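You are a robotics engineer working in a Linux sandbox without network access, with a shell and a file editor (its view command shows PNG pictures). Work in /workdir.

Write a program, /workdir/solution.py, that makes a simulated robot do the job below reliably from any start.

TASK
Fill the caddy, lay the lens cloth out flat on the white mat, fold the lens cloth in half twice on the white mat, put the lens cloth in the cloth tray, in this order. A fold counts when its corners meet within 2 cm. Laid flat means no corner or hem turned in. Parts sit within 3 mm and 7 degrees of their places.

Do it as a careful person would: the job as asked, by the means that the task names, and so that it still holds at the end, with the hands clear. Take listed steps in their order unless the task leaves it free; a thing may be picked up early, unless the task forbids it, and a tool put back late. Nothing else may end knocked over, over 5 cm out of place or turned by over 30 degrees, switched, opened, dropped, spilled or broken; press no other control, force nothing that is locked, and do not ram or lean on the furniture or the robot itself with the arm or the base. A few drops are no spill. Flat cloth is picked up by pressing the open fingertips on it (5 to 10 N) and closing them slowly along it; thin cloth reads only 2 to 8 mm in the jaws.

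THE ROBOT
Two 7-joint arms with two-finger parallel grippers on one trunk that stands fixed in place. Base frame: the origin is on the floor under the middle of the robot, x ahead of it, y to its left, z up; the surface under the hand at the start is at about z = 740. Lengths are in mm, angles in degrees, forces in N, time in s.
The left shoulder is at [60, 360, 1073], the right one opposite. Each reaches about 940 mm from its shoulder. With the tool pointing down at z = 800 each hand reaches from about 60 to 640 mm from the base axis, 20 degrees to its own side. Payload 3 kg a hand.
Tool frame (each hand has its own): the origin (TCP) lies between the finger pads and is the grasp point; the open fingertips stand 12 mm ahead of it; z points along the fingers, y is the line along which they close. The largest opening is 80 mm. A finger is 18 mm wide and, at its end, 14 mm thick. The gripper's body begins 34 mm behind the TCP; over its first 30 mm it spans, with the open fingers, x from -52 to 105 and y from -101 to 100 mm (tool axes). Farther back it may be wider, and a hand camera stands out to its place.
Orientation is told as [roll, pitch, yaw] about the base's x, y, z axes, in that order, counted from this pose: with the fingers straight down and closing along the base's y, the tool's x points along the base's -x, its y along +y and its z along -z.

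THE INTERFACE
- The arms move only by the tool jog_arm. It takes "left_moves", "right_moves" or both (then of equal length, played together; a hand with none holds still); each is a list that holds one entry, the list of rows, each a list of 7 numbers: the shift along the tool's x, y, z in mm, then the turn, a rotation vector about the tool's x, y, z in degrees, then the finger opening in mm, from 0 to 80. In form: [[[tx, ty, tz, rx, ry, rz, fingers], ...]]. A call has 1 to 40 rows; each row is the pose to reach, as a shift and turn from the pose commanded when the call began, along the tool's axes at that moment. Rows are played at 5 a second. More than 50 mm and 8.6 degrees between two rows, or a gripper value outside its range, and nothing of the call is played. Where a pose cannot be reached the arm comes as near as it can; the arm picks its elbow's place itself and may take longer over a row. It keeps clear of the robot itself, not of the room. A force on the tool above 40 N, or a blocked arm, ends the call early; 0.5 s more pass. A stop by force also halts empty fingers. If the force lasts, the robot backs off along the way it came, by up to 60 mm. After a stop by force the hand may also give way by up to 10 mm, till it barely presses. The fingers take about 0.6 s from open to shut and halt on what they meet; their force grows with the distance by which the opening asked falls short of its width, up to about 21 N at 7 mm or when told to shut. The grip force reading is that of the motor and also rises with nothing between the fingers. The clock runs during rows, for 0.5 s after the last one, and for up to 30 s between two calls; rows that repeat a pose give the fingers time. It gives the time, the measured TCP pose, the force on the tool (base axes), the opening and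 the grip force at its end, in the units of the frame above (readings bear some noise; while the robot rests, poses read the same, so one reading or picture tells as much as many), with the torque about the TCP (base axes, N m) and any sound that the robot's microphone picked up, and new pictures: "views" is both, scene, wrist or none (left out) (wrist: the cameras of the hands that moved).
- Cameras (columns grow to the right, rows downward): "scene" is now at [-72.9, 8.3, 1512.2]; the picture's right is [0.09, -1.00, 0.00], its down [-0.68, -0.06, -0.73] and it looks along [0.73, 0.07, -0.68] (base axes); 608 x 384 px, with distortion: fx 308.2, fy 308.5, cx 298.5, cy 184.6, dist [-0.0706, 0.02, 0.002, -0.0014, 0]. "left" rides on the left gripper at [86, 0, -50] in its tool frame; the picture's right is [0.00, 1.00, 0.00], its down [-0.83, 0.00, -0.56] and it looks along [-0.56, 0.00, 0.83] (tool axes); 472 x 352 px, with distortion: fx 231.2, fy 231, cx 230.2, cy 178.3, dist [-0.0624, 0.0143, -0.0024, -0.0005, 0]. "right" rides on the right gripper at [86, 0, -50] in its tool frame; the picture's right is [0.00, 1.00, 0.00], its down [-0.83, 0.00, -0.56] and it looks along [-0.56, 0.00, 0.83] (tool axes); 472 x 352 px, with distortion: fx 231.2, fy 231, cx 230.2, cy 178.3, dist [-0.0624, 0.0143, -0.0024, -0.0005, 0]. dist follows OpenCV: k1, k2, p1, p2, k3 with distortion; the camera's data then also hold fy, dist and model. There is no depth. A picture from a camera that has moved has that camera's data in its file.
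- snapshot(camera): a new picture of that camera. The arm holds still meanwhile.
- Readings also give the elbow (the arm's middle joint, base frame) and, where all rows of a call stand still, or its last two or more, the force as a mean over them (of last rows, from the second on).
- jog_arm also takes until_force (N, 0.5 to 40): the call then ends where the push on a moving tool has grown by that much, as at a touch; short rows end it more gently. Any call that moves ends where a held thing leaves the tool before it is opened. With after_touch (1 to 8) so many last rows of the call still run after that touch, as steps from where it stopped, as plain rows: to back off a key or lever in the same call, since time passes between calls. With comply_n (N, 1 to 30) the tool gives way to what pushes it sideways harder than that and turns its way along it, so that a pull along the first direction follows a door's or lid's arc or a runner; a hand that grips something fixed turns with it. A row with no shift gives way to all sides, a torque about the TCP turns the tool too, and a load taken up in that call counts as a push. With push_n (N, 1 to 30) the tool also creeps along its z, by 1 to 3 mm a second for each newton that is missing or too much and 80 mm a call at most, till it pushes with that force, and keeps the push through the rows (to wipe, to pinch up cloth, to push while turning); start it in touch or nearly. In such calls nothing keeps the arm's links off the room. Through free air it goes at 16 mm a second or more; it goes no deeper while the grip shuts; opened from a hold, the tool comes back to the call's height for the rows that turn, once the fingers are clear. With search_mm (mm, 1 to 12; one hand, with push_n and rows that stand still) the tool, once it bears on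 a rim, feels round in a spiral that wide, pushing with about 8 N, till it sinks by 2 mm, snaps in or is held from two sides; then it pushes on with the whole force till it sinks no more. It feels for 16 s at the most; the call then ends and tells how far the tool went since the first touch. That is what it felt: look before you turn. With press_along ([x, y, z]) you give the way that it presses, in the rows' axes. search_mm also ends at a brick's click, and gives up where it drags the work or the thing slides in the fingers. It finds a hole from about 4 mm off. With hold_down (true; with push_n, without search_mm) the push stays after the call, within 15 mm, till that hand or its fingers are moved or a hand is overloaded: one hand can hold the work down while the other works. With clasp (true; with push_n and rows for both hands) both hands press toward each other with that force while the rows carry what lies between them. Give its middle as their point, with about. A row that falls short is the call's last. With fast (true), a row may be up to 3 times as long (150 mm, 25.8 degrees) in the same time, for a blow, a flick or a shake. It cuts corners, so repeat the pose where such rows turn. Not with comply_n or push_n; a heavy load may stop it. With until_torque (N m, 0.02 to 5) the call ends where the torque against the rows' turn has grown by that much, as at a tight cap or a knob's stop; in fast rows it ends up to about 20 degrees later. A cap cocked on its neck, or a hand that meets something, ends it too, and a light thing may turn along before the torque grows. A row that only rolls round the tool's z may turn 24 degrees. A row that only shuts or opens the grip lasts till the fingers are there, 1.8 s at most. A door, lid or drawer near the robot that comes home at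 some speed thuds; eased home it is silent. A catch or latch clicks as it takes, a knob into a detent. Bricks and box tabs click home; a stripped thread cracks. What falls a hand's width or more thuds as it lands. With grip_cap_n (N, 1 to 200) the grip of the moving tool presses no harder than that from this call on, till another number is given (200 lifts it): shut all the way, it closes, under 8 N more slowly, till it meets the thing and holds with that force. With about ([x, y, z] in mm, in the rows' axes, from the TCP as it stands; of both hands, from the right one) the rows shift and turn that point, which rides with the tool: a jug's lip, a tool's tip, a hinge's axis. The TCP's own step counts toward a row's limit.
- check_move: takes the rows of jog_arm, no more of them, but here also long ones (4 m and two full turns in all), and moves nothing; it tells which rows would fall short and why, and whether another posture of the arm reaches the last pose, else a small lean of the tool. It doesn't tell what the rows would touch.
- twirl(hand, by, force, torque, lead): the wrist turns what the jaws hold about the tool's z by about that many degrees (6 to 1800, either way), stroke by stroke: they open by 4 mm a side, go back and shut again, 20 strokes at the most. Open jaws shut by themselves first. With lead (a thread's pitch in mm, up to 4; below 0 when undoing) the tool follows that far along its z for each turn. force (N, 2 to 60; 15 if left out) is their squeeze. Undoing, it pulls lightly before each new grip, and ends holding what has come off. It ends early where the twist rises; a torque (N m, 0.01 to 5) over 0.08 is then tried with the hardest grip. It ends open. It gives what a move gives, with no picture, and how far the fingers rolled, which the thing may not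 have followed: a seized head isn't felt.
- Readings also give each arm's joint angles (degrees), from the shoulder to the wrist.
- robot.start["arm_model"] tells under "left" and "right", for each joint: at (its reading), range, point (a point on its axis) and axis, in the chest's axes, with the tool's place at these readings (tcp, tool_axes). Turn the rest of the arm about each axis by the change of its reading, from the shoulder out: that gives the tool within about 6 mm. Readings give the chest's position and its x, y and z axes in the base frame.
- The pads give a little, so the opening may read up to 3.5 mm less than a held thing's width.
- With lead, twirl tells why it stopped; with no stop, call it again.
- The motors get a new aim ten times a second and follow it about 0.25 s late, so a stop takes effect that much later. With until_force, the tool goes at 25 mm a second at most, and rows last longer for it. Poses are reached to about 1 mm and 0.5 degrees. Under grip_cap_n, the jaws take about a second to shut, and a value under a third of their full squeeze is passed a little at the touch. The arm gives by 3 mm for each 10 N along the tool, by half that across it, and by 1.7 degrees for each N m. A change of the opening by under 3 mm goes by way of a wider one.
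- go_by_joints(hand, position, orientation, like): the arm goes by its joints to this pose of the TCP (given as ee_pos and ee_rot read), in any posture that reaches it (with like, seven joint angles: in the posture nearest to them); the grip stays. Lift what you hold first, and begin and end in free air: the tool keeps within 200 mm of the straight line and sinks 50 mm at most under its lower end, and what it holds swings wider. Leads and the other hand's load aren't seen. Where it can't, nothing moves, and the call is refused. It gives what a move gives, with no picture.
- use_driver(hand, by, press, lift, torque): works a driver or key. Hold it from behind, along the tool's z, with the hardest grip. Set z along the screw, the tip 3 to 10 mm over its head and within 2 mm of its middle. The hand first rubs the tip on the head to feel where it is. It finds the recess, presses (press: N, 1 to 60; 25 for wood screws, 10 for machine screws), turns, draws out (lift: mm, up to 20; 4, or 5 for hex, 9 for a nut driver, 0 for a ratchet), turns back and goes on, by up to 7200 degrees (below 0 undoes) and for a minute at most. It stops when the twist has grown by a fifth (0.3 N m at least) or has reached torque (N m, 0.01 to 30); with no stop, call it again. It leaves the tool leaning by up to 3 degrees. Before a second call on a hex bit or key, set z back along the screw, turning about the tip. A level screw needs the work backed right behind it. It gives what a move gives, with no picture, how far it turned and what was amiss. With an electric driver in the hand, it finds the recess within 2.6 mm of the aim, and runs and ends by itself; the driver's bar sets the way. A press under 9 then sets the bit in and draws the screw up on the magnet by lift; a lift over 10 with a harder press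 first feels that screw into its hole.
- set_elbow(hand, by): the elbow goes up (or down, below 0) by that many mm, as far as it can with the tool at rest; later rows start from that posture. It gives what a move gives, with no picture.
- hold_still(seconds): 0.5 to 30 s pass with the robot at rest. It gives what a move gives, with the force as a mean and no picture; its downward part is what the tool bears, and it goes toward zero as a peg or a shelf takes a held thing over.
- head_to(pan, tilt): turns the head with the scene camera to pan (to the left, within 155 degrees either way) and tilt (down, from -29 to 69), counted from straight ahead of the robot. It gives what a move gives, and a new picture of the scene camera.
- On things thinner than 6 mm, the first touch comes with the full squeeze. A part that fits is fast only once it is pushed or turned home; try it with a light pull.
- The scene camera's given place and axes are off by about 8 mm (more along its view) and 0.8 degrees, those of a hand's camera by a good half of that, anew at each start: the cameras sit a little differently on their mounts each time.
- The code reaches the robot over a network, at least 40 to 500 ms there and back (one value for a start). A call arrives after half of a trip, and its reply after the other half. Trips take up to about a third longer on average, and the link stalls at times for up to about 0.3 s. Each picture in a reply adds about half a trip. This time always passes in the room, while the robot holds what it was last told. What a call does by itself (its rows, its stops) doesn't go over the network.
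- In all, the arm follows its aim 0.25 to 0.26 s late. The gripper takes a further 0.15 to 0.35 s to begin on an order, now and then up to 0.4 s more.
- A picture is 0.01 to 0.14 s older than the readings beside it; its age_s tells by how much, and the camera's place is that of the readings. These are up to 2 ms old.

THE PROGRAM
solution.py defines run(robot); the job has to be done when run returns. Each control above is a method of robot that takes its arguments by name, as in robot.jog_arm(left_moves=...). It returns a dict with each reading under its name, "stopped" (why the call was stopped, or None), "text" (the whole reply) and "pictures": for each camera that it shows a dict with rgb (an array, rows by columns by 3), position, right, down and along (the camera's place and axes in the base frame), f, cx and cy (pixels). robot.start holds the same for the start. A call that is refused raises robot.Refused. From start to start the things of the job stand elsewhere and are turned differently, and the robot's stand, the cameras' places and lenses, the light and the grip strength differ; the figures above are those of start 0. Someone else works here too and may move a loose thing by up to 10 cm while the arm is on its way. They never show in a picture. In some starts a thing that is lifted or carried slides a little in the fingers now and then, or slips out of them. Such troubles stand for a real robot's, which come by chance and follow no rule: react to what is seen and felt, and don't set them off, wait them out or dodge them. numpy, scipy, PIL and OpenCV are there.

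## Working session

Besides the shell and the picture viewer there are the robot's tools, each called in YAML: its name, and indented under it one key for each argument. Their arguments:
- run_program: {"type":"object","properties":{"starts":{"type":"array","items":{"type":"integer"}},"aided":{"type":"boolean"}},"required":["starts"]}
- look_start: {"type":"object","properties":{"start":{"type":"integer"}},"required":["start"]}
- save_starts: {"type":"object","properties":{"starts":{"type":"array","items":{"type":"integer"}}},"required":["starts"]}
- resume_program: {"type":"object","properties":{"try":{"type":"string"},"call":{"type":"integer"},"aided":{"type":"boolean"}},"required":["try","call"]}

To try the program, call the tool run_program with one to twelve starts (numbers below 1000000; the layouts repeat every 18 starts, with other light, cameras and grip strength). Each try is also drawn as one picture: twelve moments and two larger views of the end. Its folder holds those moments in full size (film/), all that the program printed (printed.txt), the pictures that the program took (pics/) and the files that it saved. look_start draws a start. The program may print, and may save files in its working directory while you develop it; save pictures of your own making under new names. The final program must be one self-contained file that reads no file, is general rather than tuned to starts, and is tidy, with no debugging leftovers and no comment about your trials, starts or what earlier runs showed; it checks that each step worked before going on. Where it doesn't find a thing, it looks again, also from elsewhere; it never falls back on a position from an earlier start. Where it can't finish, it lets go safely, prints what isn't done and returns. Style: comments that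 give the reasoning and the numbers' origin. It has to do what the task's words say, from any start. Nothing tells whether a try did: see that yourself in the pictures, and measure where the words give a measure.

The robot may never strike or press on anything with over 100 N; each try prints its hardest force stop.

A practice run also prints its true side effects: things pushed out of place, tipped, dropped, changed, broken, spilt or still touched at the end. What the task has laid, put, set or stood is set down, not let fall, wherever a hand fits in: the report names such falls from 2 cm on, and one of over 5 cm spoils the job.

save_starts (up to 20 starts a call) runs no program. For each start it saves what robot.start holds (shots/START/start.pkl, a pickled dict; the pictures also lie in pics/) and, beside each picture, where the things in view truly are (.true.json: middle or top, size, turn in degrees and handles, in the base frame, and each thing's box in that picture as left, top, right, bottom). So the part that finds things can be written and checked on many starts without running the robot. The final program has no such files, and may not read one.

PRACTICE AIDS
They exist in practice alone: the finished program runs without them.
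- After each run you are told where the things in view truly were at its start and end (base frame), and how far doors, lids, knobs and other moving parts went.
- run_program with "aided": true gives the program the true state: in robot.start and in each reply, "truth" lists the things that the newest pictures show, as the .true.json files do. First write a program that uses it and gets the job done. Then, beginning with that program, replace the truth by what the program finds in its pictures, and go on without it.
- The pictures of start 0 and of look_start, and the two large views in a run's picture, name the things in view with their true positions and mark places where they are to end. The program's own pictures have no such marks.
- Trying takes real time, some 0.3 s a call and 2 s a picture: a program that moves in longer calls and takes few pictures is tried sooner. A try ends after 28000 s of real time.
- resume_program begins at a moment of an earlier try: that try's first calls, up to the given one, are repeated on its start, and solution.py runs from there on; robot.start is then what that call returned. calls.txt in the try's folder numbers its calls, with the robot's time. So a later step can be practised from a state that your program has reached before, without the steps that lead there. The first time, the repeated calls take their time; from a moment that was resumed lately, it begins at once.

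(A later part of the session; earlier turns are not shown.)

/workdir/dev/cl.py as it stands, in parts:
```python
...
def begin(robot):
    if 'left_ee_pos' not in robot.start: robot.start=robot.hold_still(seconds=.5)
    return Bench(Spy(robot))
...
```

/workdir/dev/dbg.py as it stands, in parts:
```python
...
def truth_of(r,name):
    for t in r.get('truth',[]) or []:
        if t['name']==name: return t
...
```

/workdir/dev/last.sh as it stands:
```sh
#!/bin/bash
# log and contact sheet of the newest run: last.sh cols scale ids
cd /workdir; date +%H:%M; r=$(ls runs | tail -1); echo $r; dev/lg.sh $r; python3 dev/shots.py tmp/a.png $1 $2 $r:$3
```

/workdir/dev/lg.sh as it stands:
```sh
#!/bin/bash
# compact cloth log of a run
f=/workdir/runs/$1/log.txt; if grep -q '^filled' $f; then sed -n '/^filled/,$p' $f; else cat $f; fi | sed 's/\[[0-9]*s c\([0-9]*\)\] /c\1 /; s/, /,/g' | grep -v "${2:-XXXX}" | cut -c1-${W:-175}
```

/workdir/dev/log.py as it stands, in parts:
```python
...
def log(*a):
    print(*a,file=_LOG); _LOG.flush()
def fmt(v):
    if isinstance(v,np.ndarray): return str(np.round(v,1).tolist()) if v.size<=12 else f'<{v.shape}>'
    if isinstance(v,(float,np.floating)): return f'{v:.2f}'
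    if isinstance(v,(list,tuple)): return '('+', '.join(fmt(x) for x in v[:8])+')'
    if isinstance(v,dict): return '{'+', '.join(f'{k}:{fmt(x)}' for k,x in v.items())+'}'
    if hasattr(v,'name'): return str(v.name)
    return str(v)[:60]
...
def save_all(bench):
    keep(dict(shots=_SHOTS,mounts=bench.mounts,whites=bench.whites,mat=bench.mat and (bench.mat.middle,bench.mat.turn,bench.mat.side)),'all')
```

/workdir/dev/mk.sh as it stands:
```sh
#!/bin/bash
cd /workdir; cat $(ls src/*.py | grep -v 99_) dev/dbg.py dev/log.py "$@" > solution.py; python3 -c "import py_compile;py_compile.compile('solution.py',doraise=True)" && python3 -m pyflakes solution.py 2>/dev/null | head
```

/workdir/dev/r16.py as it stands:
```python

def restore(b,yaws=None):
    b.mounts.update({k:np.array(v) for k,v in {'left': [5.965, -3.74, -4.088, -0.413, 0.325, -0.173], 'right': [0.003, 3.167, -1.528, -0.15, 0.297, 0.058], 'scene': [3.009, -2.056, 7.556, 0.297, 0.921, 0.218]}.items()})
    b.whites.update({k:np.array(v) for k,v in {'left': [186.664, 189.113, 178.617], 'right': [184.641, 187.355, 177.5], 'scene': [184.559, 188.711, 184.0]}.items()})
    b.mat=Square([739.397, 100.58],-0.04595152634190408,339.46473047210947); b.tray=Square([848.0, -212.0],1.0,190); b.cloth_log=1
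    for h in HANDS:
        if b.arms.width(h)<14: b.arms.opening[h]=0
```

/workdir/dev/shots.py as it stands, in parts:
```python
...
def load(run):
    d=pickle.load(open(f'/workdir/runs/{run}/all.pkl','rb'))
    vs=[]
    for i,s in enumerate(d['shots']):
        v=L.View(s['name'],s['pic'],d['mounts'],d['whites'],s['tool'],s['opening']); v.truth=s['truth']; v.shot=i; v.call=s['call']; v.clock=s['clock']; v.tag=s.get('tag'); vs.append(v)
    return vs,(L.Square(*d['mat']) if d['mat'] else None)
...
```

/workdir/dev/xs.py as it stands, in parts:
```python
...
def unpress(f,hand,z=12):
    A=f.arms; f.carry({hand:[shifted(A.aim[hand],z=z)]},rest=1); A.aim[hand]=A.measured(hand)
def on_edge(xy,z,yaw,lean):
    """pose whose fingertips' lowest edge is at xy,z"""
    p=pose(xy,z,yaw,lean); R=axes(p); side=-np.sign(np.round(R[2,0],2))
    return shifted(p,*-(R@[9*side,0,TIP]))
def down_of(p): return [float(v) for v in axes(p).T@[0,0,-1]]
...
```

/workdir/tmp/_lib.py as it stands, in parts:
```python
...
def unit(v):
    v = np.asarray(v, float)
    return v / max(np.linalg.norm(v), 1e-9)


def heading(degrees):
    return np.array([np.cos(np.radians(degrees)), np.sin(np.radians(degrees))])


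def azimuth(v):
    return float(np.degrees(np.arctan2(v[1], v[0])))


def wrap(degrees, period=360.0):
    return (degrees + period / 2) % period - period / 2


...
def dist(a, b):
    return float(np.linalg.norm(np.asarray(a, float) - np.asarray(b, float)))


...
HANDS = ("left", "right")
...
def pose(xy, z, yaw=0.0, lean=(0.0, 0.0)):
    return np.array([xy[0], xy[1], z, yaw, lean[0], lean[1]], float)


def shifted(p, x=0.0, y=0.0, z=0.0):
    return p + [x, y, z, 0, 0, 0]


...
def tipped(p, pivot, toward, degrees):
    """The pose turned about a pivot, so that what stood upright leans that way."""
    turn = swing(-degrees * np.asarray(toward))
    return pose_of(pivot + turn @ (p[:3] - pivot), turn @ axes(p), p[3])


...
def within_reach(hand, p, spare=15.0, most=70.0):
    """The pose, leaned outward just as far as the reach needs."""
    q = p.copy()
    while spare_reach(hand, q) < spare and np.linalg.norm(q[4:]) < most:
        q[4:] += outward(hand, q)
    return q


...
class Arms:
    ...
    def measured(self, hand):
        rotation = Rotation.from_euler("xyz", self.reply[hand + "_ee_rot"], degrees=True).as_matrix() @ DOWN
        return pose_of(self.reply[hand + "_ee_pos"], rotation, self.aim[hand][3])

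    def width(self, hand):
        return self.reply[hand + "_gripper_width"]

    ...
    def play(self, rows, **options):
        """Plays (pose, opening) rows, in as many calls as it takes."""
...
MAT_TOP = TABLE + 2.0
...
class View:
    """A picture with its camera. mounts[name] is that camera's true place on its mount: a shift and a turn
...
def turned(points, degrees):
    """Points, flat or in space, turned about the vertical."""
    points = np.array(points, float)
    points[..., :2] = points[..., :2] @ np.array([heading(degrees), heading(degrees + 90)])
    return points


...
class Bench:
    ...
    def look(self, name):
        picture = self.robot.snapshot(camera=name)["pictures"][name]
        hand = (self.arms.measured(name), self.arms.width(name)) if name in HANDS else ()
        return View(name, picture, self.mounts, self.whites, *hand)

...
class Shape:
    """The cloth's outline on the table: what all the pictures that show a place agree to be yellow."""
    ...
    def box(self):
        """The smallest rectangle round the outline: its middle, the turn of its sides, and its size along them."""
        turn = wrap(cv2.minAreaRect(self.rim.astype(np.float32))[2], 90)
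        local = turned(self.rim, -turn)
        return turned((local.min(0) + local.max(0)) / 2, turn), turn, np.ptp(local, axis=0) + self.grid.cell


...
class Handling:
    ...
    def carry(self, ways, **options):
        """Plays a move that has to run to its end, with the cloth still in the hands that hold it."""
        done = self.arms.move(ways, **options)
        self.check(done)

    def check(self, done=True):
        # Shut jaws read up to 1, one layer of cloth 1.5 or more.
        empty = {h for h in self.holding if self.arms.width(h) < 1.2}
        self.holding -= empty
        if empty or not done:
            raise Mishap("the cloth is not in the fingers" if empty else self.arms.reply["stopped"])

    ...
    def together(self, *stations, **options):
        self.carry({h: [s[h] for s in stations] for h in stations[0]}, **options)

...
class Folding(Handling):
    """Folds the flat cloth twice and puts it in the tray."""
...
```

View /workdir/tmp/a.png

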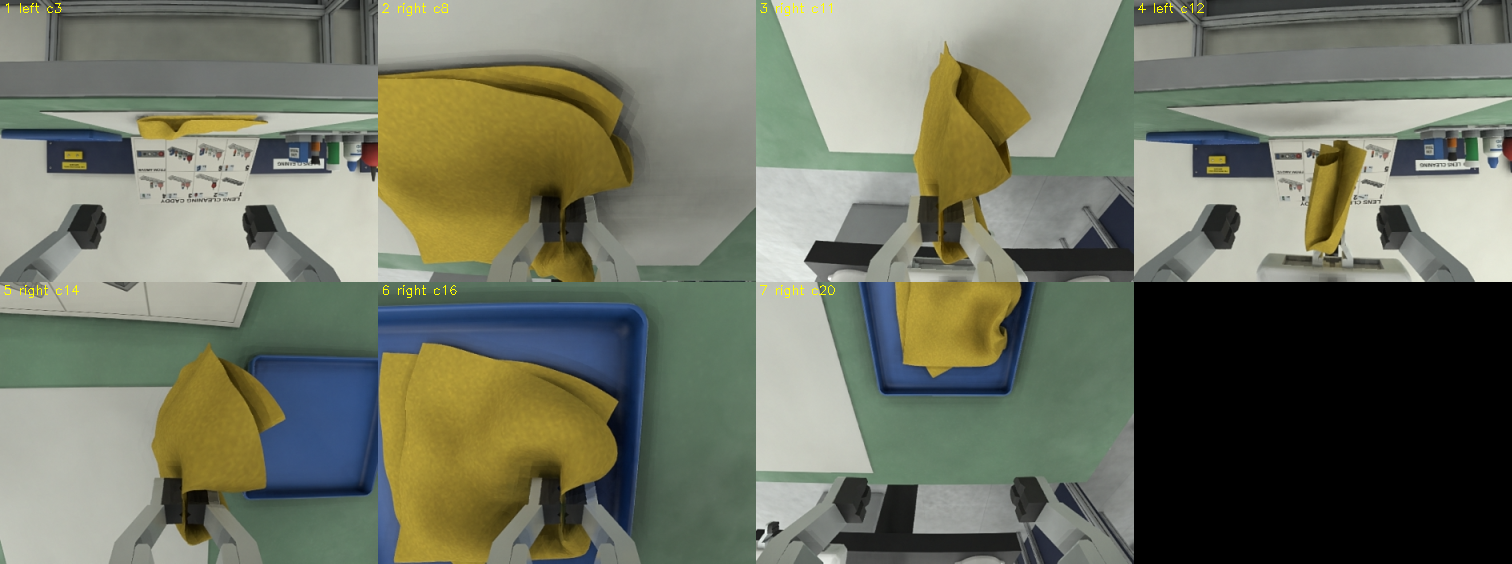

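```bash
cd /workdir && cat >> dev/xs.py <<'E'
def tow_pose(xy,z,ang,lean,roll=0):
    """right hand; ang = the way that the crease faces"""
    return on_edge(xy,z,ang+270,lean*heading(ang+90)-roll*heading(ang))
def shovel2(f,edge,ang,lean,opening=46.,force=7,roll=2.,out=6,hand='right',still=1.0):
    A=f.arms; inward=-heading(ang); xy=edge+(opening/2-out)*inward
    f.together({hand:(tow_pose(xy,800,ang,lean,roll),opening)},{hand:tow_pose(xy,752,ang,lean,roll)},step=40,rest=1); A.aim[hand]=A.measured(hand)
    ws=[opening]*7+list(np.arange(opening-4,0,-4))+[0,0,0]
    p=A.aim[hand]; lag=[opening]+ws[:-1]
    done=A.play({hand:[(p+[*(inward*(opening-l)/2*still),0,0,0,0],w) for w,l in zip(ws,lag)]},push_n=force,press_along=down_of(p))
    f.holding.add(hand); log('shovel',fmt(A.measured(hand)),A.width(hand)); f.check(done)
    return xy+inward*opening/2*still
def tow_path(G,a0,E,a1,k0=40,k1=150,l=55):
    t=np.linspace(0,1,200)[:,None]; P=(1-t)**3*G+3*t*(1-t)**2*(G+k0*heading(a0))+3*t*t*(1-t)*(E-k1*heading(a1))+t**3*E
    tail=G-l*heading(a0); out=[]; s=0; last=G
    for p in P:
        tail=p-l*unit(p-tail); s+=dist(p,last); last=p; out.append((p,azimuth(p-tail),s))
    return out
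E
cat > dev/x19.py <<'E'
K=dict(opening=46,force=7,roll=2.0,out=6); LEAN=28
def run(robot):
    b=begin(robot); A=b.arms; restore(b)
    try:
        f=Folding(b); hand='right'; A.aim['left'][3]=wrap(A.aim['left'][3]); 
        s=Shape([b.look('left')]); middle, turn, size = s.box(); u=heading(turn); v=heading(turn+90)
        band=abs((s.points-middle)@u)<12; edge=middle+(np.min((s.points[band]-middle)@v)-1)*v+8*u; log(fmt(edge))
        f.together({'left':(pose((620,240),1000,-70,(10,-20)),80),'right':(pose((600,-150),950,180),80)},rest=2)
        G=shovel2(f,edge,turn-90,LEAN,**K); b.look(hand); unpress(f,hand)
        T=np.array([851.,-208]); E=T+[0,-30]
        path=tow_path(G,turn-90,E,-90); S=path[-1][2]
        hz=lambda s: np.interp(s,[0,40,S-230,S-170,S-70,S-10,S],[750,765,765,790,790,760,756])
        st=[]; nxt=10
        for p,a,s in path:
            if s>=nxt or s==S: st.append((s,tow_pose(p,hz(s),a,LEAN))); nxt+=12
        for lo,hi in ((0,S-220),(S-220,S-110),(S-110,S+1)):
            f.carry({hand:[q for s,q in st if lo<s<=hi]},step=25,turn=6); b.look(hand)
        f.holding=set(); a=path[-1][1]
        A.play({hand:[(tow_pose(E+d*heading(a),756,a,LEAN),w) for d,w in ((0,8),(0,16),(4,24),(9,30),(14,34),(18,34),(18,34))]}); b.look(hand)
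        f.together({hand:shifted(A.aim[hand],z=80)}); f.together({hand:(within_reach(hand,pose(T-[100,0],1000,180)),80)},rest=1); b.look(hand); log('tray',_CLOCK)
    except (Trouble,Mishap) as e: print('TROUBLE',e); b.look('left'); b.look('right')
    finally: save_all(b); print(round(time.time()-_T0))
E
dev/mk.sh dev/cl.py dev/r16.py dev/xs.py dev/x19.py
```

```text
(no output)
```

resume_program:
  try: "048_start16"
  call: 200
  aided: true

```text
start 16: the program ran to its end; ended at 481 s after 17 calls; force stops 0; side effects: none; picture: runs/050_start16/film.png
truly, at the start (base frame, mm): air blower middle [692.0, 411.0, 794.0], turned -64.0 degrees; fluid bottle middle [668.0, 549.0, 782.0], turned -121.0 degrees; swab tube middle [655.0, 301.0, 780.0], turned 85.0 degrees; dust brush middle [741.0, 160.0, 775.0], turned 176.0 degrees; tissue pack middle [695.0, 341.0, 770.0], turned -177.0 degrees; lens cloth middle [609.0, -225.0, 757.0], its own corners [[692.0, -250.0, 741.0], [596.0, -316.0, 752.0], [563.0, -292.0, 741.0], [581.0, -95.0, 764.0]], 33% lying open; white mat top [740.0, 100.0, 742.0], turned -90.0 degrees; clean tray top [851.0, -208.0, 744.0], turned -90.0 degrees; caddy middle [810.0, 415.0, 752.0], turned -90.0 degrees
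truly, at the end (base frame, mm): air blower middle [810.0, 508.0, 802.0], turned -64.0 degrees; fluid bottle middle [809.0, 453.0, 790.0], turned -121.0 degrees; swab tube middle [809.0, 406.0, 788.0], turned 85.0 degrees; dust brush middle [810.0, 363.0, 781.0], turned 175.0 degrees; tissue pack middle [809.0, 321.0, 778.0], turned 180.0 degrees; lens cloth middle [833.0, -196.0, 749.0], its own corners [[859.0, -116.0, 761.0], [867.0, -122.0, 745.0], [886.0, -128.0, 751.0], [872.0, -114.0, 764.0]], 27% lying open; white mat top [740.0, 100.0, 742.0], turned -90.0 degrees; clean tray top [851.0, -208.0, 744.0], turned -90.0 degrees; cloth tray middle [851.0, -208.0, 750.0], turned -90.0 degrees; caddy middle [809.0, 415.0, 752.0], turned -90.0 degrees
107
```

```bash
cd /workdir && dev/last.sh 3 0.8 1-8 | tail -14
```

```text
17:44
050_start16
c1 shot 0 left own [[714,142,743],[710,133,743],[723,140,745],[724,147,744]] top 765.0 open 0.28
[659.0,7.0]
shovel [663.4,45.9,759.2,179.9,28.2,1.8] 3.3
c5 shot 1 right own [[708,152,743],[710,134,743],[721,143,746],[717,158,743]] top 771.0 open 0.24
c8 shot 2 right own [[710,69,743],[722,59,743],[738,62,745],[720,75,744]] top 794.0 open 0.24
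c10 shot 3 right own [[793,-18,743],[804,-29,743],[821,-27,745],[803,-12,744]] top 817.0 open 0.23
c12 shot 4 right own [[859,-116,761],[866,-122,745],[886,-128,751],[872,-114,764]] top 780.0 open 0.24
c14 shot 5 right own [[859,-116,761],[867,-122,745],[886,-128,751],[872,-114,764]] top 773.0 open 0.27
c17 shot 6 right own [[859,-116,761],[867,-122,745],[886,-128,751],[872,-114,764]] top 773.0 open 0.27
tray [480.4,17]
```

View /workdir/tmp/a.png

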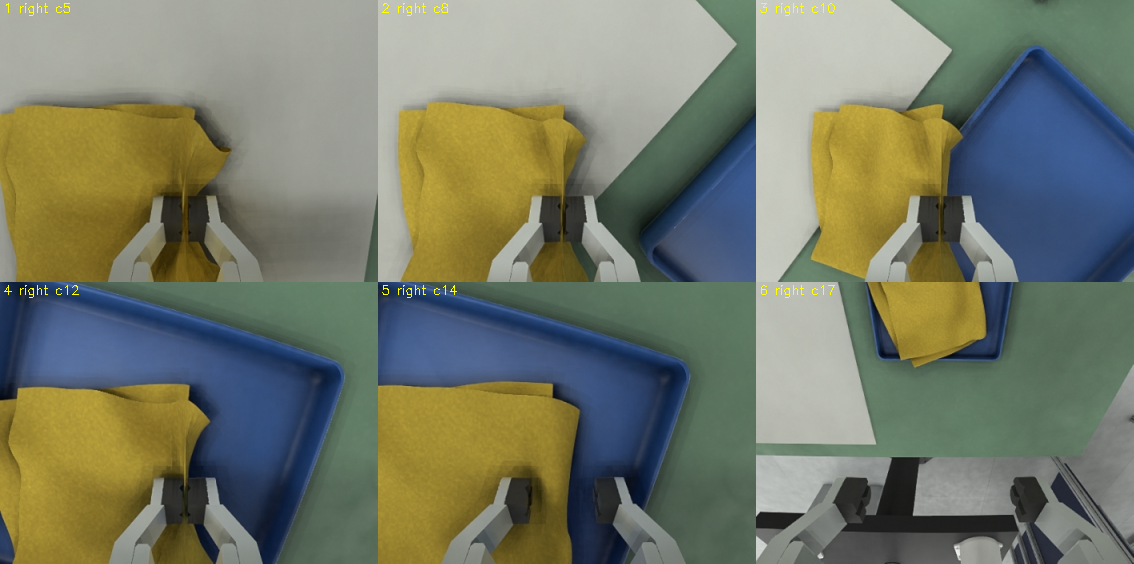

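```bash
cd /workdir && cat >> dev/xs.py <<'E'
def corners_log(b,tag,ang=90,hand='left'):
    v=View.__new__(View); r=b.robot.snapshot(camera=hand); t=truth_of(r,'lens cloth')
    if not t: log(tag,'no truth'); return
    c=np.array(t['own_corners'],float); l=turned(c[:,:2]-c[:,:2].mean(0),-ang)
    log(tag,'along',l[:,0].round().astype(int).tolist(),'across',l[:,1].round().astype(int).tolist(),'z',c[:,2].astype(int).tolist(),'max',round(cdist(c,c).max()),'top',t['top_z'],'at',c[:,:2].mean(0).round())
E
cat > dev/x18.py <<'E'
def run(robot):
    b=begin(robot); A=b.arms; restore(b)
    try:
        f=Folding(b); f.holding=set(HANDS); A.aim['left'][3]=-180+wrap(A.aim['left'][3]+180); A.aim['right'][3]=180+wrap(A.aim['right'][3]-180)
        u=np.array([1.,0]); x0=588; ye=30
        def P(a,z,t=0,g=0):
            o={}
            for h,x,yaw,l in (('left',x0+129+g,-180,-14),('right',x0,180,38)):
                o[h]=tipped(on_edge((x,ye+a),MAT_TOP+z,yaw,l*u),np.array([x,ye+a,MAT_TOP+z]),np.array([0,-1.]),t)
            return o
        base=[(180,158,0),(180,126,0),(120,93,0),(25,33,0),(0,10,0)]
        tilt=[(180,158,22),(180,126,22),(120,93,22),(25,33,8),(0,10,0)]
        long_=[(220,150,22),(220,122,22),(140,92,22),(70,40,10),(40,20,3),(0,10,0)]
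        for name,st,g in (('base',base,0),('tilt',tilt,0),('long',long_,0),('base+3',base,3),('tilt+3',tilt,3),('long+3',long_,3)):
            f.together(P(*st[0],g),step=25,turn=4,rest=4); corners_log(b,name+' hang')
            f.together(*[P(*s,g) for s in st[1:]],step=20,turn=4,rest=1); corners_log(b,name+' laid'); b.look('left')
            f.together(P(40,80),P(120,165),step=25)
    except (Trouble,Mishap) as e: print('TROUBLE',e); b.look('left'); b.look('right')
    finally: save_all(b); print(round(time.time()-_T0))
E
dev/mk.sh dev/cl.py dev/r16.py dev/xs.py dev/x18.py
```

```text
(no output)
```

resume_program:
  try: "047_start16"
  call: 192
  aided: true

```text
start 16: the program ran to its end; ended at 484 s after 36 calls; force stops 0; side effects: clean cloth is still touched; picture: runs/051_start16/film.png
truly, at the start (base frame, mm): air blower middle [692.0, 411.0, 794.0], turned -64.0 degrees; fluid bottle middle [668.0, 549.0, 782.0], turned -121.0 degrees; swab tube middle [655.0, 301.0, 780.0], turned 85.0 degrees; dust brush middle [741.0, 160.0, 775.0], turned 176.0 degrees; tissue pack middle [695.0, 341.0, 770.0], turned -177.0 degrees; lens cloth middle [609.0, -225.0, 757.0], its own corners [[692.0, -250.0, 741.0], [596.0, -316.0, 752.0], [563.0, -292.0, 741.0], [581.0, -95.0, 764.0]], 33% lying open; white mat top [740.0, 100.0, 742.0], turned -90.0 degrees; clean tray top [851.0, -208.0, 744.0], turned -90.0 degrees; caddy middle [810.0, 415.0, 752.0], turned -90.0 degrees
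truly, at the end (base frame, mm): air blower middle [810.0, 508.0, 802.0], turned -64.0 degrees; fluid bottle middle [809.0, 453.0, 790.0], turned -121.0 degrees; swab tube middle [809.0, 406.0, 788.0], turned 85.0 degrees; dust brush middle [810.0, 363.0, 781.0], turned 175.0 degrees; tissue pack middle [809.0, 321.0, 778.0], turned 180.0 degrees; lens cloth middle [654.0, 149.0, 853.0], its own corners [[721.0, 150.0, 785.0], [711.0, 122.0, 795.0], [714.0, 158.0, 795.0], [715.0, 156.0, 787.0]], 11% lying open; white mat top [740.0, 100.0, 742.0], turned -90.0 degrees; caddy middle [809.0, 415.0, 752.0], turned -90.0 degrees; leaflet middle [1092.0, 103.0, 873.0], turned -94.0 degrees; cloth tray middle [851.0, -208.0, 750.0], turned -90.0 degrees
256
```

```bash
cd /workdir && dev/last.sh 3 0.8 0-5 | grep -v shot
```

```text
17:50
051_start16
base hang along [2,-28,19,8] across [0,3,-2,-2] z [783,786,795,783] max 48 top 922.0 at [709. 222.]
base laid along [0,-9,1,7] across [2,6,-2,-6] z [743,743,745,744] max 20 top 776.0 at [716. 142.]
tilt hang along [2,-16,8,6] across [-5,5,1,0] z [783,782,793,783] max 26 top 917.0 at [715. 228.]
tilt laid along [1,-10,2,7] across [-2,2,0,0] z [744,743,746,745] max 17 top 774.0 at [718. 144.]
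long hang along [3,-25,13,10] across [0,5,-3,-1] z [771,776,784,774] max 40 top 910.0 at [715. 262.]
long laid along [6,-12,-1,6] across [1,1,0,-2] z [743,743,745,744] max 18 top 773.0 at [721. 142.]
base+3 hang along [1,-16,7,7] across [-5,4,3,-2] z [778,785,788,780] max 24 top 920.0 at [714. 223.]
base+3 laid along [6,-11,1,5] across [-2,6,-1,-4] z [743,743,745,743] max 19 top 772.0 at [718. 144.]
tilt+3 hang along [5,-22,8,10] across [-8,6,4,0] z [782,783,792,783] max 33 top 918.0 at [716. 224.]
tilt+3 laid along [4,-11,2,6] across [-7,7,1,-2] z [744,742,745,744] max 21 top 773.0 at [716. 145.]
long+3 hang along [7,-22,8,8] across [-8,6,2,0] z [774,774,784,775] max 33 top 910.0 at [716. 266.]
long+3 laid along [3,-10,1,5] across [-6,2,4,0] z [745,743,746,745] max 16 top 773.0 at [722. 143.]
```

```bash
cd /workdir && python3 - <<'E'
import json,glob
o=[]
for k in range(18):
    T={}
    for f in glob.glob(f'shots/{k}/**/*.true.json',recursive=True):
        d=json.load(open(f)); d=d if isinstance(d,list) else d.get('things',d.get('truth'))
        for t in d: T[t['name']]=t
    t=T.get('clean tray') or T.get('cloth tray'); o.append((k,[v for key,v in t.items() if isinstance(v,(int,float))]))
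print(o); print(t, T.get('tissue pack'))
E
grep -n "class \|    def \|self.note\|self.verdict\|self.found\|self.moved" src/60_caddy.py src/40_parts.py | cut -c1-170; sed -n '/    def run/,$p' src/60_caddy.py | head -60
```

```text
[(0, [-83.0]), (1, [-73.0]), (2, [-67.0]), (3, [-97.0]), (4, [-110.0]), (5, [-86.0]), (6, [-105.0]), (7, [-81.0]), (8, [-86.0]), (9, [-92.0]), (10, [-79.0]), (11, [-103.0]), (12, [-73.0]), (13, [-88.0]), (14, [-64.0]), (15, [-87.0]), (16, [-90.0]), (17, [-68.0])]
{'name': 'clean tray', 'top': [866.0, -139.0, 744.0], 'size': [184.0, 184.0], 'yaw': -68.0} {'name': 'tissue pack', 'centre': [731.0, 347.0, 772.0], 'size': [44.0, 18.0, 60.0], 'yaw': -32.0, 'tilt': 0, 'foot_top_z': [742.0, 802.0]}
src/60_caddy.py:4:class Grip:
src/60_caddy.py:7:    def __init__(self, part, view):
src/60_caddy.py:13:    def placed(self, tool):
src/60_caddy.py:16:    def plumb(self, near, foot):
src/60_caddy.py:22:    def fit(self, view):
src/60_caddy.py:33:    def update(self, view):
src/60_caddy.py:42:        self.moved = (float(np.linalg.norm(after - before, axis=1).mean()), float(new / old))
src/60_caddy.py:44:        if self.moved[0] > 6 and new > 1.6 * old:
src/60_caddy.py:49:class Filling:
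src/60_caddy.py:56:    def __init__(self, bench):
src/60_caddy.py:63:    def run(self):
src/60_caddy.py:88:    def above(self, p):
src/60_caddy.py:92:    def travel(self, goal, opening):
src/60_caddy.py:96:    def look_at(self, xy, yaw=0.0, z=905.0):
src/60_caddy.py:102:    def sweep(self):
src/60_caddy.py:109:    def find_caddy(self, views, near=None):
src/60_caddy.py:133:    def measure_caddy(self, view, rough, span, hiding):
src/60_caddy.py:137:        self.found = contrast
src/60_caddy.py:143:    def ground(self, xy):
src/60_caddy.py:146:    def seek(self, part, views, fallen=True):
src/60_caddy.py:166:    def taken(self, part, place):
src/60_caddy.py:170:    def search(self, index):
src/60_caddy.py:184:    def two_views(self, point):
src/60_caddy.py:187:    def refit(self, part, view, span=12.0):
src/60_caddy.py:195:    def review(self, view):
src/60_caddy.py:203:    def still_there(self, part, view):
src/60_caddy.py:208:    def seated(self, index):
src/60_caddy.py:213:    def confirm(self, index, view):
src/60_caddy.py:218:        self.verdict = (down[0], up[0])
src/60_caddy.py:224:    def obstacles(self, part):
src/60_caddy.py:228:    def worth(self, p, opening, obstacles):
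src/60_caddy.py:238:    def plan(self, index):
src/60_caddy.py:245:        def best(foot, askew, yaws, lean, opening, near_yaw):
src/60_caddy.py:265:    def route(self, part, take, put):
src/60_caddy.py:282:    def free_spot(self, part, poses_at):
src/60_caddy.py:291:    def approach(self, part, plan):
src/60_caddy.py:321:    def let_go(self, part, opening):
src/60_caddy.py:328:    def transfer(self, index):
src/60_caddy.py:349:    def stand_up(self, part):
src/60_caddy.py:357:        def plan():
src/60_caddy.py:373:        def poses_at(xy):
src/60_caddy.py:393:    def holds(self):
src/60_caddy.py:397:    def insert(self, index, grip):
src/60_caddy.py:404:        self.note = []
src/60_caddy.py:422:            def stage(back, depth, angle):
src/60_caddy.py:431:            self.note.append((self.found, self.caddy.middle, toward, arms.measured(hand)[2] - level[2] + deep))
src/60_caddy.py:440:    def entry(self, part, grip, level, tilt):
src/60_caddy.py:447:        def room(toward):
src/60_caddy.py:461:    def move_caddy(self, caddy):
src/60_caddy.py:468:    def seat(self, index):
src/40_parts.py:19:class Part:
src/40_parts.py:27:    def __init__(self, name, pieces, mark, grip, *widths):
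src/40_parts.py:35:    def lean(self):
src/40_parts.py:39:    def upright(self):
src/40_parts.py:43:    def lying(self):
src/40_parts.py:46:    def solids(self, place, part_axes):
src/40_parts.py:49:    def skin(self, place=None, part_axes=None):
src/40_parts.py:217:class Caddy:
src/40_parts.py:226:    def __init__(self, middle, turn):
src/40_parts.py:229:    def socket(self, index):
src/40_parts.py:232:    def covers(self, xy):
src/40_parts.py:235:    def skin(self):
src/40_parts.py:239:    def rims(cls, wider):
src/40_parts.py:272:    def contrast(middles, turn):
    def run(self):
        self.find_caddy(self.bench.first_views)
        for index, part in enumerate(self.parts):
            if not self.seated(index):
                self.seek(part, self.bench.first_views, fallen=False)
        for _ in range(3):
            for index, part in enumerate(self.parts):
                for _ in range(16):
                    if self.seated(index):
                        break
                    if part.place is None:
                        self.search(index)
                    elif part.lying:
                        self.stand_up(part)
                    else:
                        self.transfer(index)
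                if not self.seated(index):
                    raise Trouble(f"the {part.name} is not in the caddy")
            self.find_caddy([], self.caddy)
            if all(self.seated(i) for i in range(len(self.parts))):
                return
        raise Trouble("the caddy is not filled")

    # ---- looking

    def above(self, p):
        """The pose raised till fingertips and palm pass over everything on the table."""
        return shifted(p, z=self.CLEAR - min(p[2] - TIP, palm_height(p)))

    def travel(self, goal, opening):
        here = self.arms.aim[self.hand]
        self.arms.go(self.hand, at_height(here, max(here[2], self.above(here)[2])), (goal, opening), rest=3)

    def look_at(self, xy, yaw=0.0, z=905.0):
        """A picture with xy in its middle, where the camera's axis meets things 25 tall."""
        back = 0.675 * (z + 50 - TABLE - 25) - 86
        self.travel(within_reach(self.hand, pose(xy - back * heading(yaw), z, yaw)), 80)
        return self.bench.look(self.hand)

    def sweep(self):
        """Pictures of the table round the caddy and the mat, for when a thing is not where it was."""
        aside = SIDE[self.hand] * np.array([0, 1.0])
        middle = self.bench.mat.middle + [-60, 0]
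        for offset, yaw in ((300, 0), (100, -40), (500, 30), (300, -90), (-150, -30)):
            yield self.look_at(middle + offset * aside, yaw * SIDE[self.hand], 1000)

    def find_caddy(self, views, near=None):
        """Measures the caddy from above and sees which parts stand in it."""
        views = list(views)
        for extra in itertools.chain([None], self.sweep()):
            views += [extra] if extra else []
            rough = find_caddy(views, self.bench.mat) if views else near
            if rough is None:
                continue
            view = self.look_at(rough.middle, z=925)
            inside = [self.seated(i) for i in range(len(self.parts))]
            hiding = [s for i, p in enumerate(self.parts) if inside[i]
                      for s in p.solids(lifted(rough.socket(i), Caddy.FLOOR), turned(np.eye(3), rough.turn).T)]
            caddy = self.measure_caddy(view, rough, 6 if rough is near else 18, hiding)
            if caddy is None:
```

```bash
cd /workdir; ls src dev; wc -l src/*; cat src/00_head.py src/10_arms.py
```

```text
dev:
cadlog.py
cl.py
dbg.py
e1.py
e2.py
e3.py
e4.py
explib.py
last.sh
lg.sh
load.py
log.py
mk.sh
mont.py
r16.py
restore.py
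shots.py
t_cal.py
t_cal2.py
t_col.py
t_geo.py
t_geo2.py
t_lie.py
t_parts.py
t_plan.py
t_slip.py
t_sw.py
tab.py
x1.py
x10.py
x11.py
x12.py
x13.py
x14.py
x15.py
x16.py
x17.py
x18.py
x19.py
x2.py
x3.py
x4.py
x5.py
x6.py
x7.py
x8.py
x9.py
xs.py

src:
00_head.py
10_arms.py
20_view.py
30_mat.py
40_parts.py
50_bench.py
60_caddy.py
70_sheet.py
80_cloth.py
85_fold.py
   42 src/00_head.py
  192 src/10_arms.py
  164 src/20_view.py
  134 src/30_mat.py
  289 src/40_parts.py
   65 src/50_bench.py
  470 src/60_caddy.py
   89 src/70_sheet.py
  218 src/80_cloth.py
   39 src/85_fold.py
 1702 total
"""Fill the lens-cleaning caddy, lay the lens cloth flat on the mat, fold it twice and put it in its tray.

Lengths are in mm, angles in degrees, forces in N, places in the base frame.
"""
import itertools

import cv2
import numpy as np
from scipy import ndimage
from scipy.optimize import least_squares, minimize
from scipy.spatial.distance import cdist
from scipy.spatial.transform import Rotation


class Trouble(Exception):
    """A step that cannot be finished."""


def unit(v):
    v = np.asarray(v, float)
    return v / max(np.linalg.norm(v), 1e-9)


def heading(degrees):
    return np.array([np.cos(np.radians(degrees)), np.sin(np.radians(degrees))])


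def azimuth(v):
    return float(np.degrees(np.arctan2(v[1], v[0])))


def wrap(degrees, period=360.0):
    return (degrees + period / 2) % period - period / 2


def left_of(v):
    return np.array([-v[1], v[0]])


def dist(a, b):
    return float(np.linalg.norm(np.asarray(a, float) - np.asarray(b, float)))


# ---------------------------------------------------------------------------------------------- arms
#
# A pose is [x, y, z, yaw, lean_x, lean_y]: the tool points down, is turned by yaw about the vertical, and its
# fingers then swing toward the lean vector by that vector's length. The hand camera looks toward the azimuth
# "yaw" and the fingers close across it. Yaw is never wrapped, so straight lines between poses wind the wrist
# in a known way.

HANDS = ("left", "right")
SIDE = {"left": 1.0, "right": -1.0}
OTHER = {"left": "right", "right": "left"}
SHOULDER = {h: np.array([60.0, 360.0 * SIDE[h], 1073.0]) for h in HANDS}
DOWN = np.diag([-1.0, 1.0, -1.0])
TIP = 12.0              # the fingertips stand this far ahead of the TCP
# Sections of a finger from its tip back: tool z, half its width, and how far its inner and outer faces lie outside
# the pad's plane. The tip's figures are the task's, the flare behind the pad was read from the hand cameras.
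FINGER = ((12.0, 9.0, 0.0, 14.0), (-9.0, 9.0, 0.0, 16.0), (-34.0, 11.0, 6.0, 30.0))
PALM = ((-52.0, 105.0), (-101.0, 101.0), (-200.0, -34.0))      # the task's figures, taken on up to the wrist
# From the arm model: shoulder to wrist centre at full stretch, and the wrist centre's offsets from the TCP.
STRETCH, WRIST_BACK, WRIST_ASIDE = 719.0, 207.0, 88.0
# The last joint turns from -209 to 119, so yaw may differ this much from the arm's own azimuth (left arm;
# the right one is its mirror image). 20 degrees are kept in hand, since the elbow's place shifts the limit.
YAW_RANGE = (-189.0, 99.0)


def pose(xy, z, yaw=0.0, lean=(0.0, 0.0)):
    return np.array([xy[0], xy[1], z, yaw, lean[0], lean[1]], float)


def shifted(p, x=0.0, y=0.0, z=0.0):
    return p + [x, y, z, 0, 0, 0]


def at_height(p, z):
    return shifted(p, z=z - p[2])


def swing(lean):
    return Rotation.from_rotvec([lean[1], -lean[0], 0.0], degrees=True).as_matrix()


def axes(p):
    """The tool's x, y and z as columns."""
    c, s = heading(p[3])
    return swing(p[4:]) @ np.array([[c, -s, 0], [s, c, 0], [0, 0, 1]]) @ DOWN


def pose_of(position, rotation, near_yaw):
    z = rotation[:, 2]
    lean = unit(z[:2]) * np.degrees(np.arccos(np.clip(-z[2], -1, 1)))
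    yaw = azimuth((swing(lean).T @ rotation @ DOWN)[:, 0])
    return np.array([*position, near_yaw + wrap(yaw - near_yaw), *lean])


def tipped(p, pivot, toward, degrees):
    """The pose turned about a pivot, so that what stood upright leans that way."""
    turn = swing(-degrees * np.asarray(toward))
    return pose_of(pivot + turn @ (p[:3] - pivot), turn @ axes(p), p[3])


def outward(hand, xy):
    return unit(np.asarray(xy[:2]) - SHOULDER[hand][:2])


def spare_reach(hand, p):
    """How much farther the arm could stretch at this pose; below 0 it falls short."""
    z = axes(p)[:, 2]
    to_shoulder = SHOULDER[hand] - (p[:3] - WRIST_BACK * z)
    along = to_shoulder @ z
    return STRETCH - np.hypot(along, np.linalg.norm(to_shoulder - along * z) - WRIST_ASIDE)


def yaw_room(hand, p):
    """Degrees left before the wrist's stop."""
    turn = SIDE[hand] * (p[3] - azimuth(outward(hand, p)))
    return min(turn - YAW_RANGE[0], YAW_RANGE[1] - turn)


def within_reach(hand, p, spare=15.0, most=70.0):
    """The pose, leaned outward just as far as the reach needs."""
    q = p.copy()
    while spare_reach(hand, q) < spare and np.linalg.norm(q[4:]) < most:
        q[4:] += outward(hand, q)
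    return q


def hand_gap(p, opening, points):
    """The least room between the hand and these points; below 0 they would touch."""
    q = (points - p[:3]) @ axes(p)
    heights, half, inner, outer = np.array(FINGER[::-1]).T
    x, y, z = abs(q[:, 0]), abs(q[:, 1]) - opening / 2, q[:, 2]
    fingers = [x - np.interp(z, heights, half), np.interp(z, heights, inner) - y, y - np.interp(z, heights, outer),
               z - TIP]
    low, high = np.array(PALM).T
    return float(min(np.max(fingers, 0).min(), np.maximum(low - q, q - high).max(1).min()))


def palm_corners(p):
    return p[:3] + np.array(list(itertools.product(*PALM))) @ axes(p).T


def palm_height(p):
    return palm_corners(p)[:, 2].min()


class Arms:
    """Moves the hands through poses and keeps the newest readings."""

    def __init__(self, robot):
        self.robot = robot
        self.reply = robot.start
        self.aim = {h: np.zeros(6) for h in HANDS}
        self.opening = {h: float(np.clip(robot.start[h + "_gripper_width"], 0, 80)) for h in HANDS}
        for hand in HANDS:
            self.aim[hand] = self.measured(hand)

    def measured(self, hand):
        rotation = Rotation.from_euler("xyz", self.reply[hand + "_ee_rot"], degrees=True).as_matrix() @ DOWN
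        return pose_of(self.reply[hand + "_ee_pos"], rotation, self.aim[hand][3])

    def width(self, hand):
        return self.reply[hand + "_gripper_width"]

    def force(self, hand):
        return np.array(self.reply[hand + "_force"], float)

    def move(self, ways, step=45.0, turn=8.0, rest=0, **options):
        """ways: for each hand a list of poses, or of (pose, opening); both lists are played in step.

        step and turn are the most that a row may shift and turn, rest the number of rows that stand still at
        the end. Tells whether the way was played to its end.
        """
        rows = {h: [(self.aim[h], self.opening[h])] for h in ways}
        for leg in zip(*ways.values()):
            goals = {h: w if isinstance(w, tuple) else (w, rows[h][-1][1]) for h, w in zip(ways, leg)}
            gaps = {h: goals[h][0] - rows[h][-1][0] for h in ways}
            count = max(max(np.linalg.norm(d[:3]) / step, (abs(d[3]) + np.linalg.norm(d[4:])) / turn, 1)
                        for d in gaps.values())
            count = int(np.ceil(count - 1e-6))
            for h in ways:
                start = rows[h][-1][0]
                rows[h] += [(start + gaps[h] * (i + 1) / count, goals[h][1]) for i in range(count)]
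        return self.play({h: r[1:] + r[-1:] * rest for h, r in rows.items()}, **options)

    def play(self, rows, **options):
        """Plays (pose, opening) rows, in as many calls as it takes."""
        while any(rows.values()):
            moves = {h: self._relative(h, r[:40]) for h, r in rows.items()}
            count = min(len(m) for m in moves.values())
            self.reply = self.robot.jog_arm(**{h + "_moves": [m[:count]] for h, m in moves.items()}, **options)
            for h in rows:
                goal, self.opening[h] = rows[h][count - 1]
                self.aim[h] = goal.copy()
                # After a stop, a push or a pose out of reach the robot aims at where the tool has got to.
                astray = dist(self.measured(h)[:3], goal[:3]) > 12
                if self.reply["stopped"] or "push_n" in options or astray:
                    self.aim[h] = self.measured(h)
            if self.reply["stopped"]:
                return False
            rows = {h: r[count:] for h, r in rows.items()}
        return True

    def _relative(self, hand, rows):
        """Rows in the tool's axes, as far as a rotation vector tells them without doubt (under a half turn)."""
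        start, base, out = self.aim[hand], axes(self.aim[hand]), []
        for p, opening in rows:
            turn = Rotation.from_matrix(base.T @ axes(p)).as_rotvec(degrees=True)
            if np.linalg.norm(turn) > 165:
                break
            out.append([float(v) for v in (*(base.T @ (p[:3] - start[:3])), *turn, np.clip(opening, 0, 80))])
        return out

    def go(self, hand, *way, **options):
        return self.move({hand: list(way)}, **options)

    def trim(self, hand, goal):
        """Takes out what is left between the resting tool and the goal."""
        for _ in range(2):
            now = self.measured(hand)
            if dist(now[:3], goal[:3]) < 0.4 and dist(now[3:], goal[3:]) < 0.4:
                break
            self.aim[hand] = now
            self.go(hand, goal, rest=2)
        self.aim[hand] = goal.copy()

    def grip(self, openings, rows=3, **options):
        """Sets the fingers of one hand or of both, with the tool standing still."""
        return self.play({h: [(self.aim[h], w)] * rows for h, w in openings.items()}, **options)

    def wait(self, seconds):
        self.reply = self.robot.hold_still(seconds=seconds)
```

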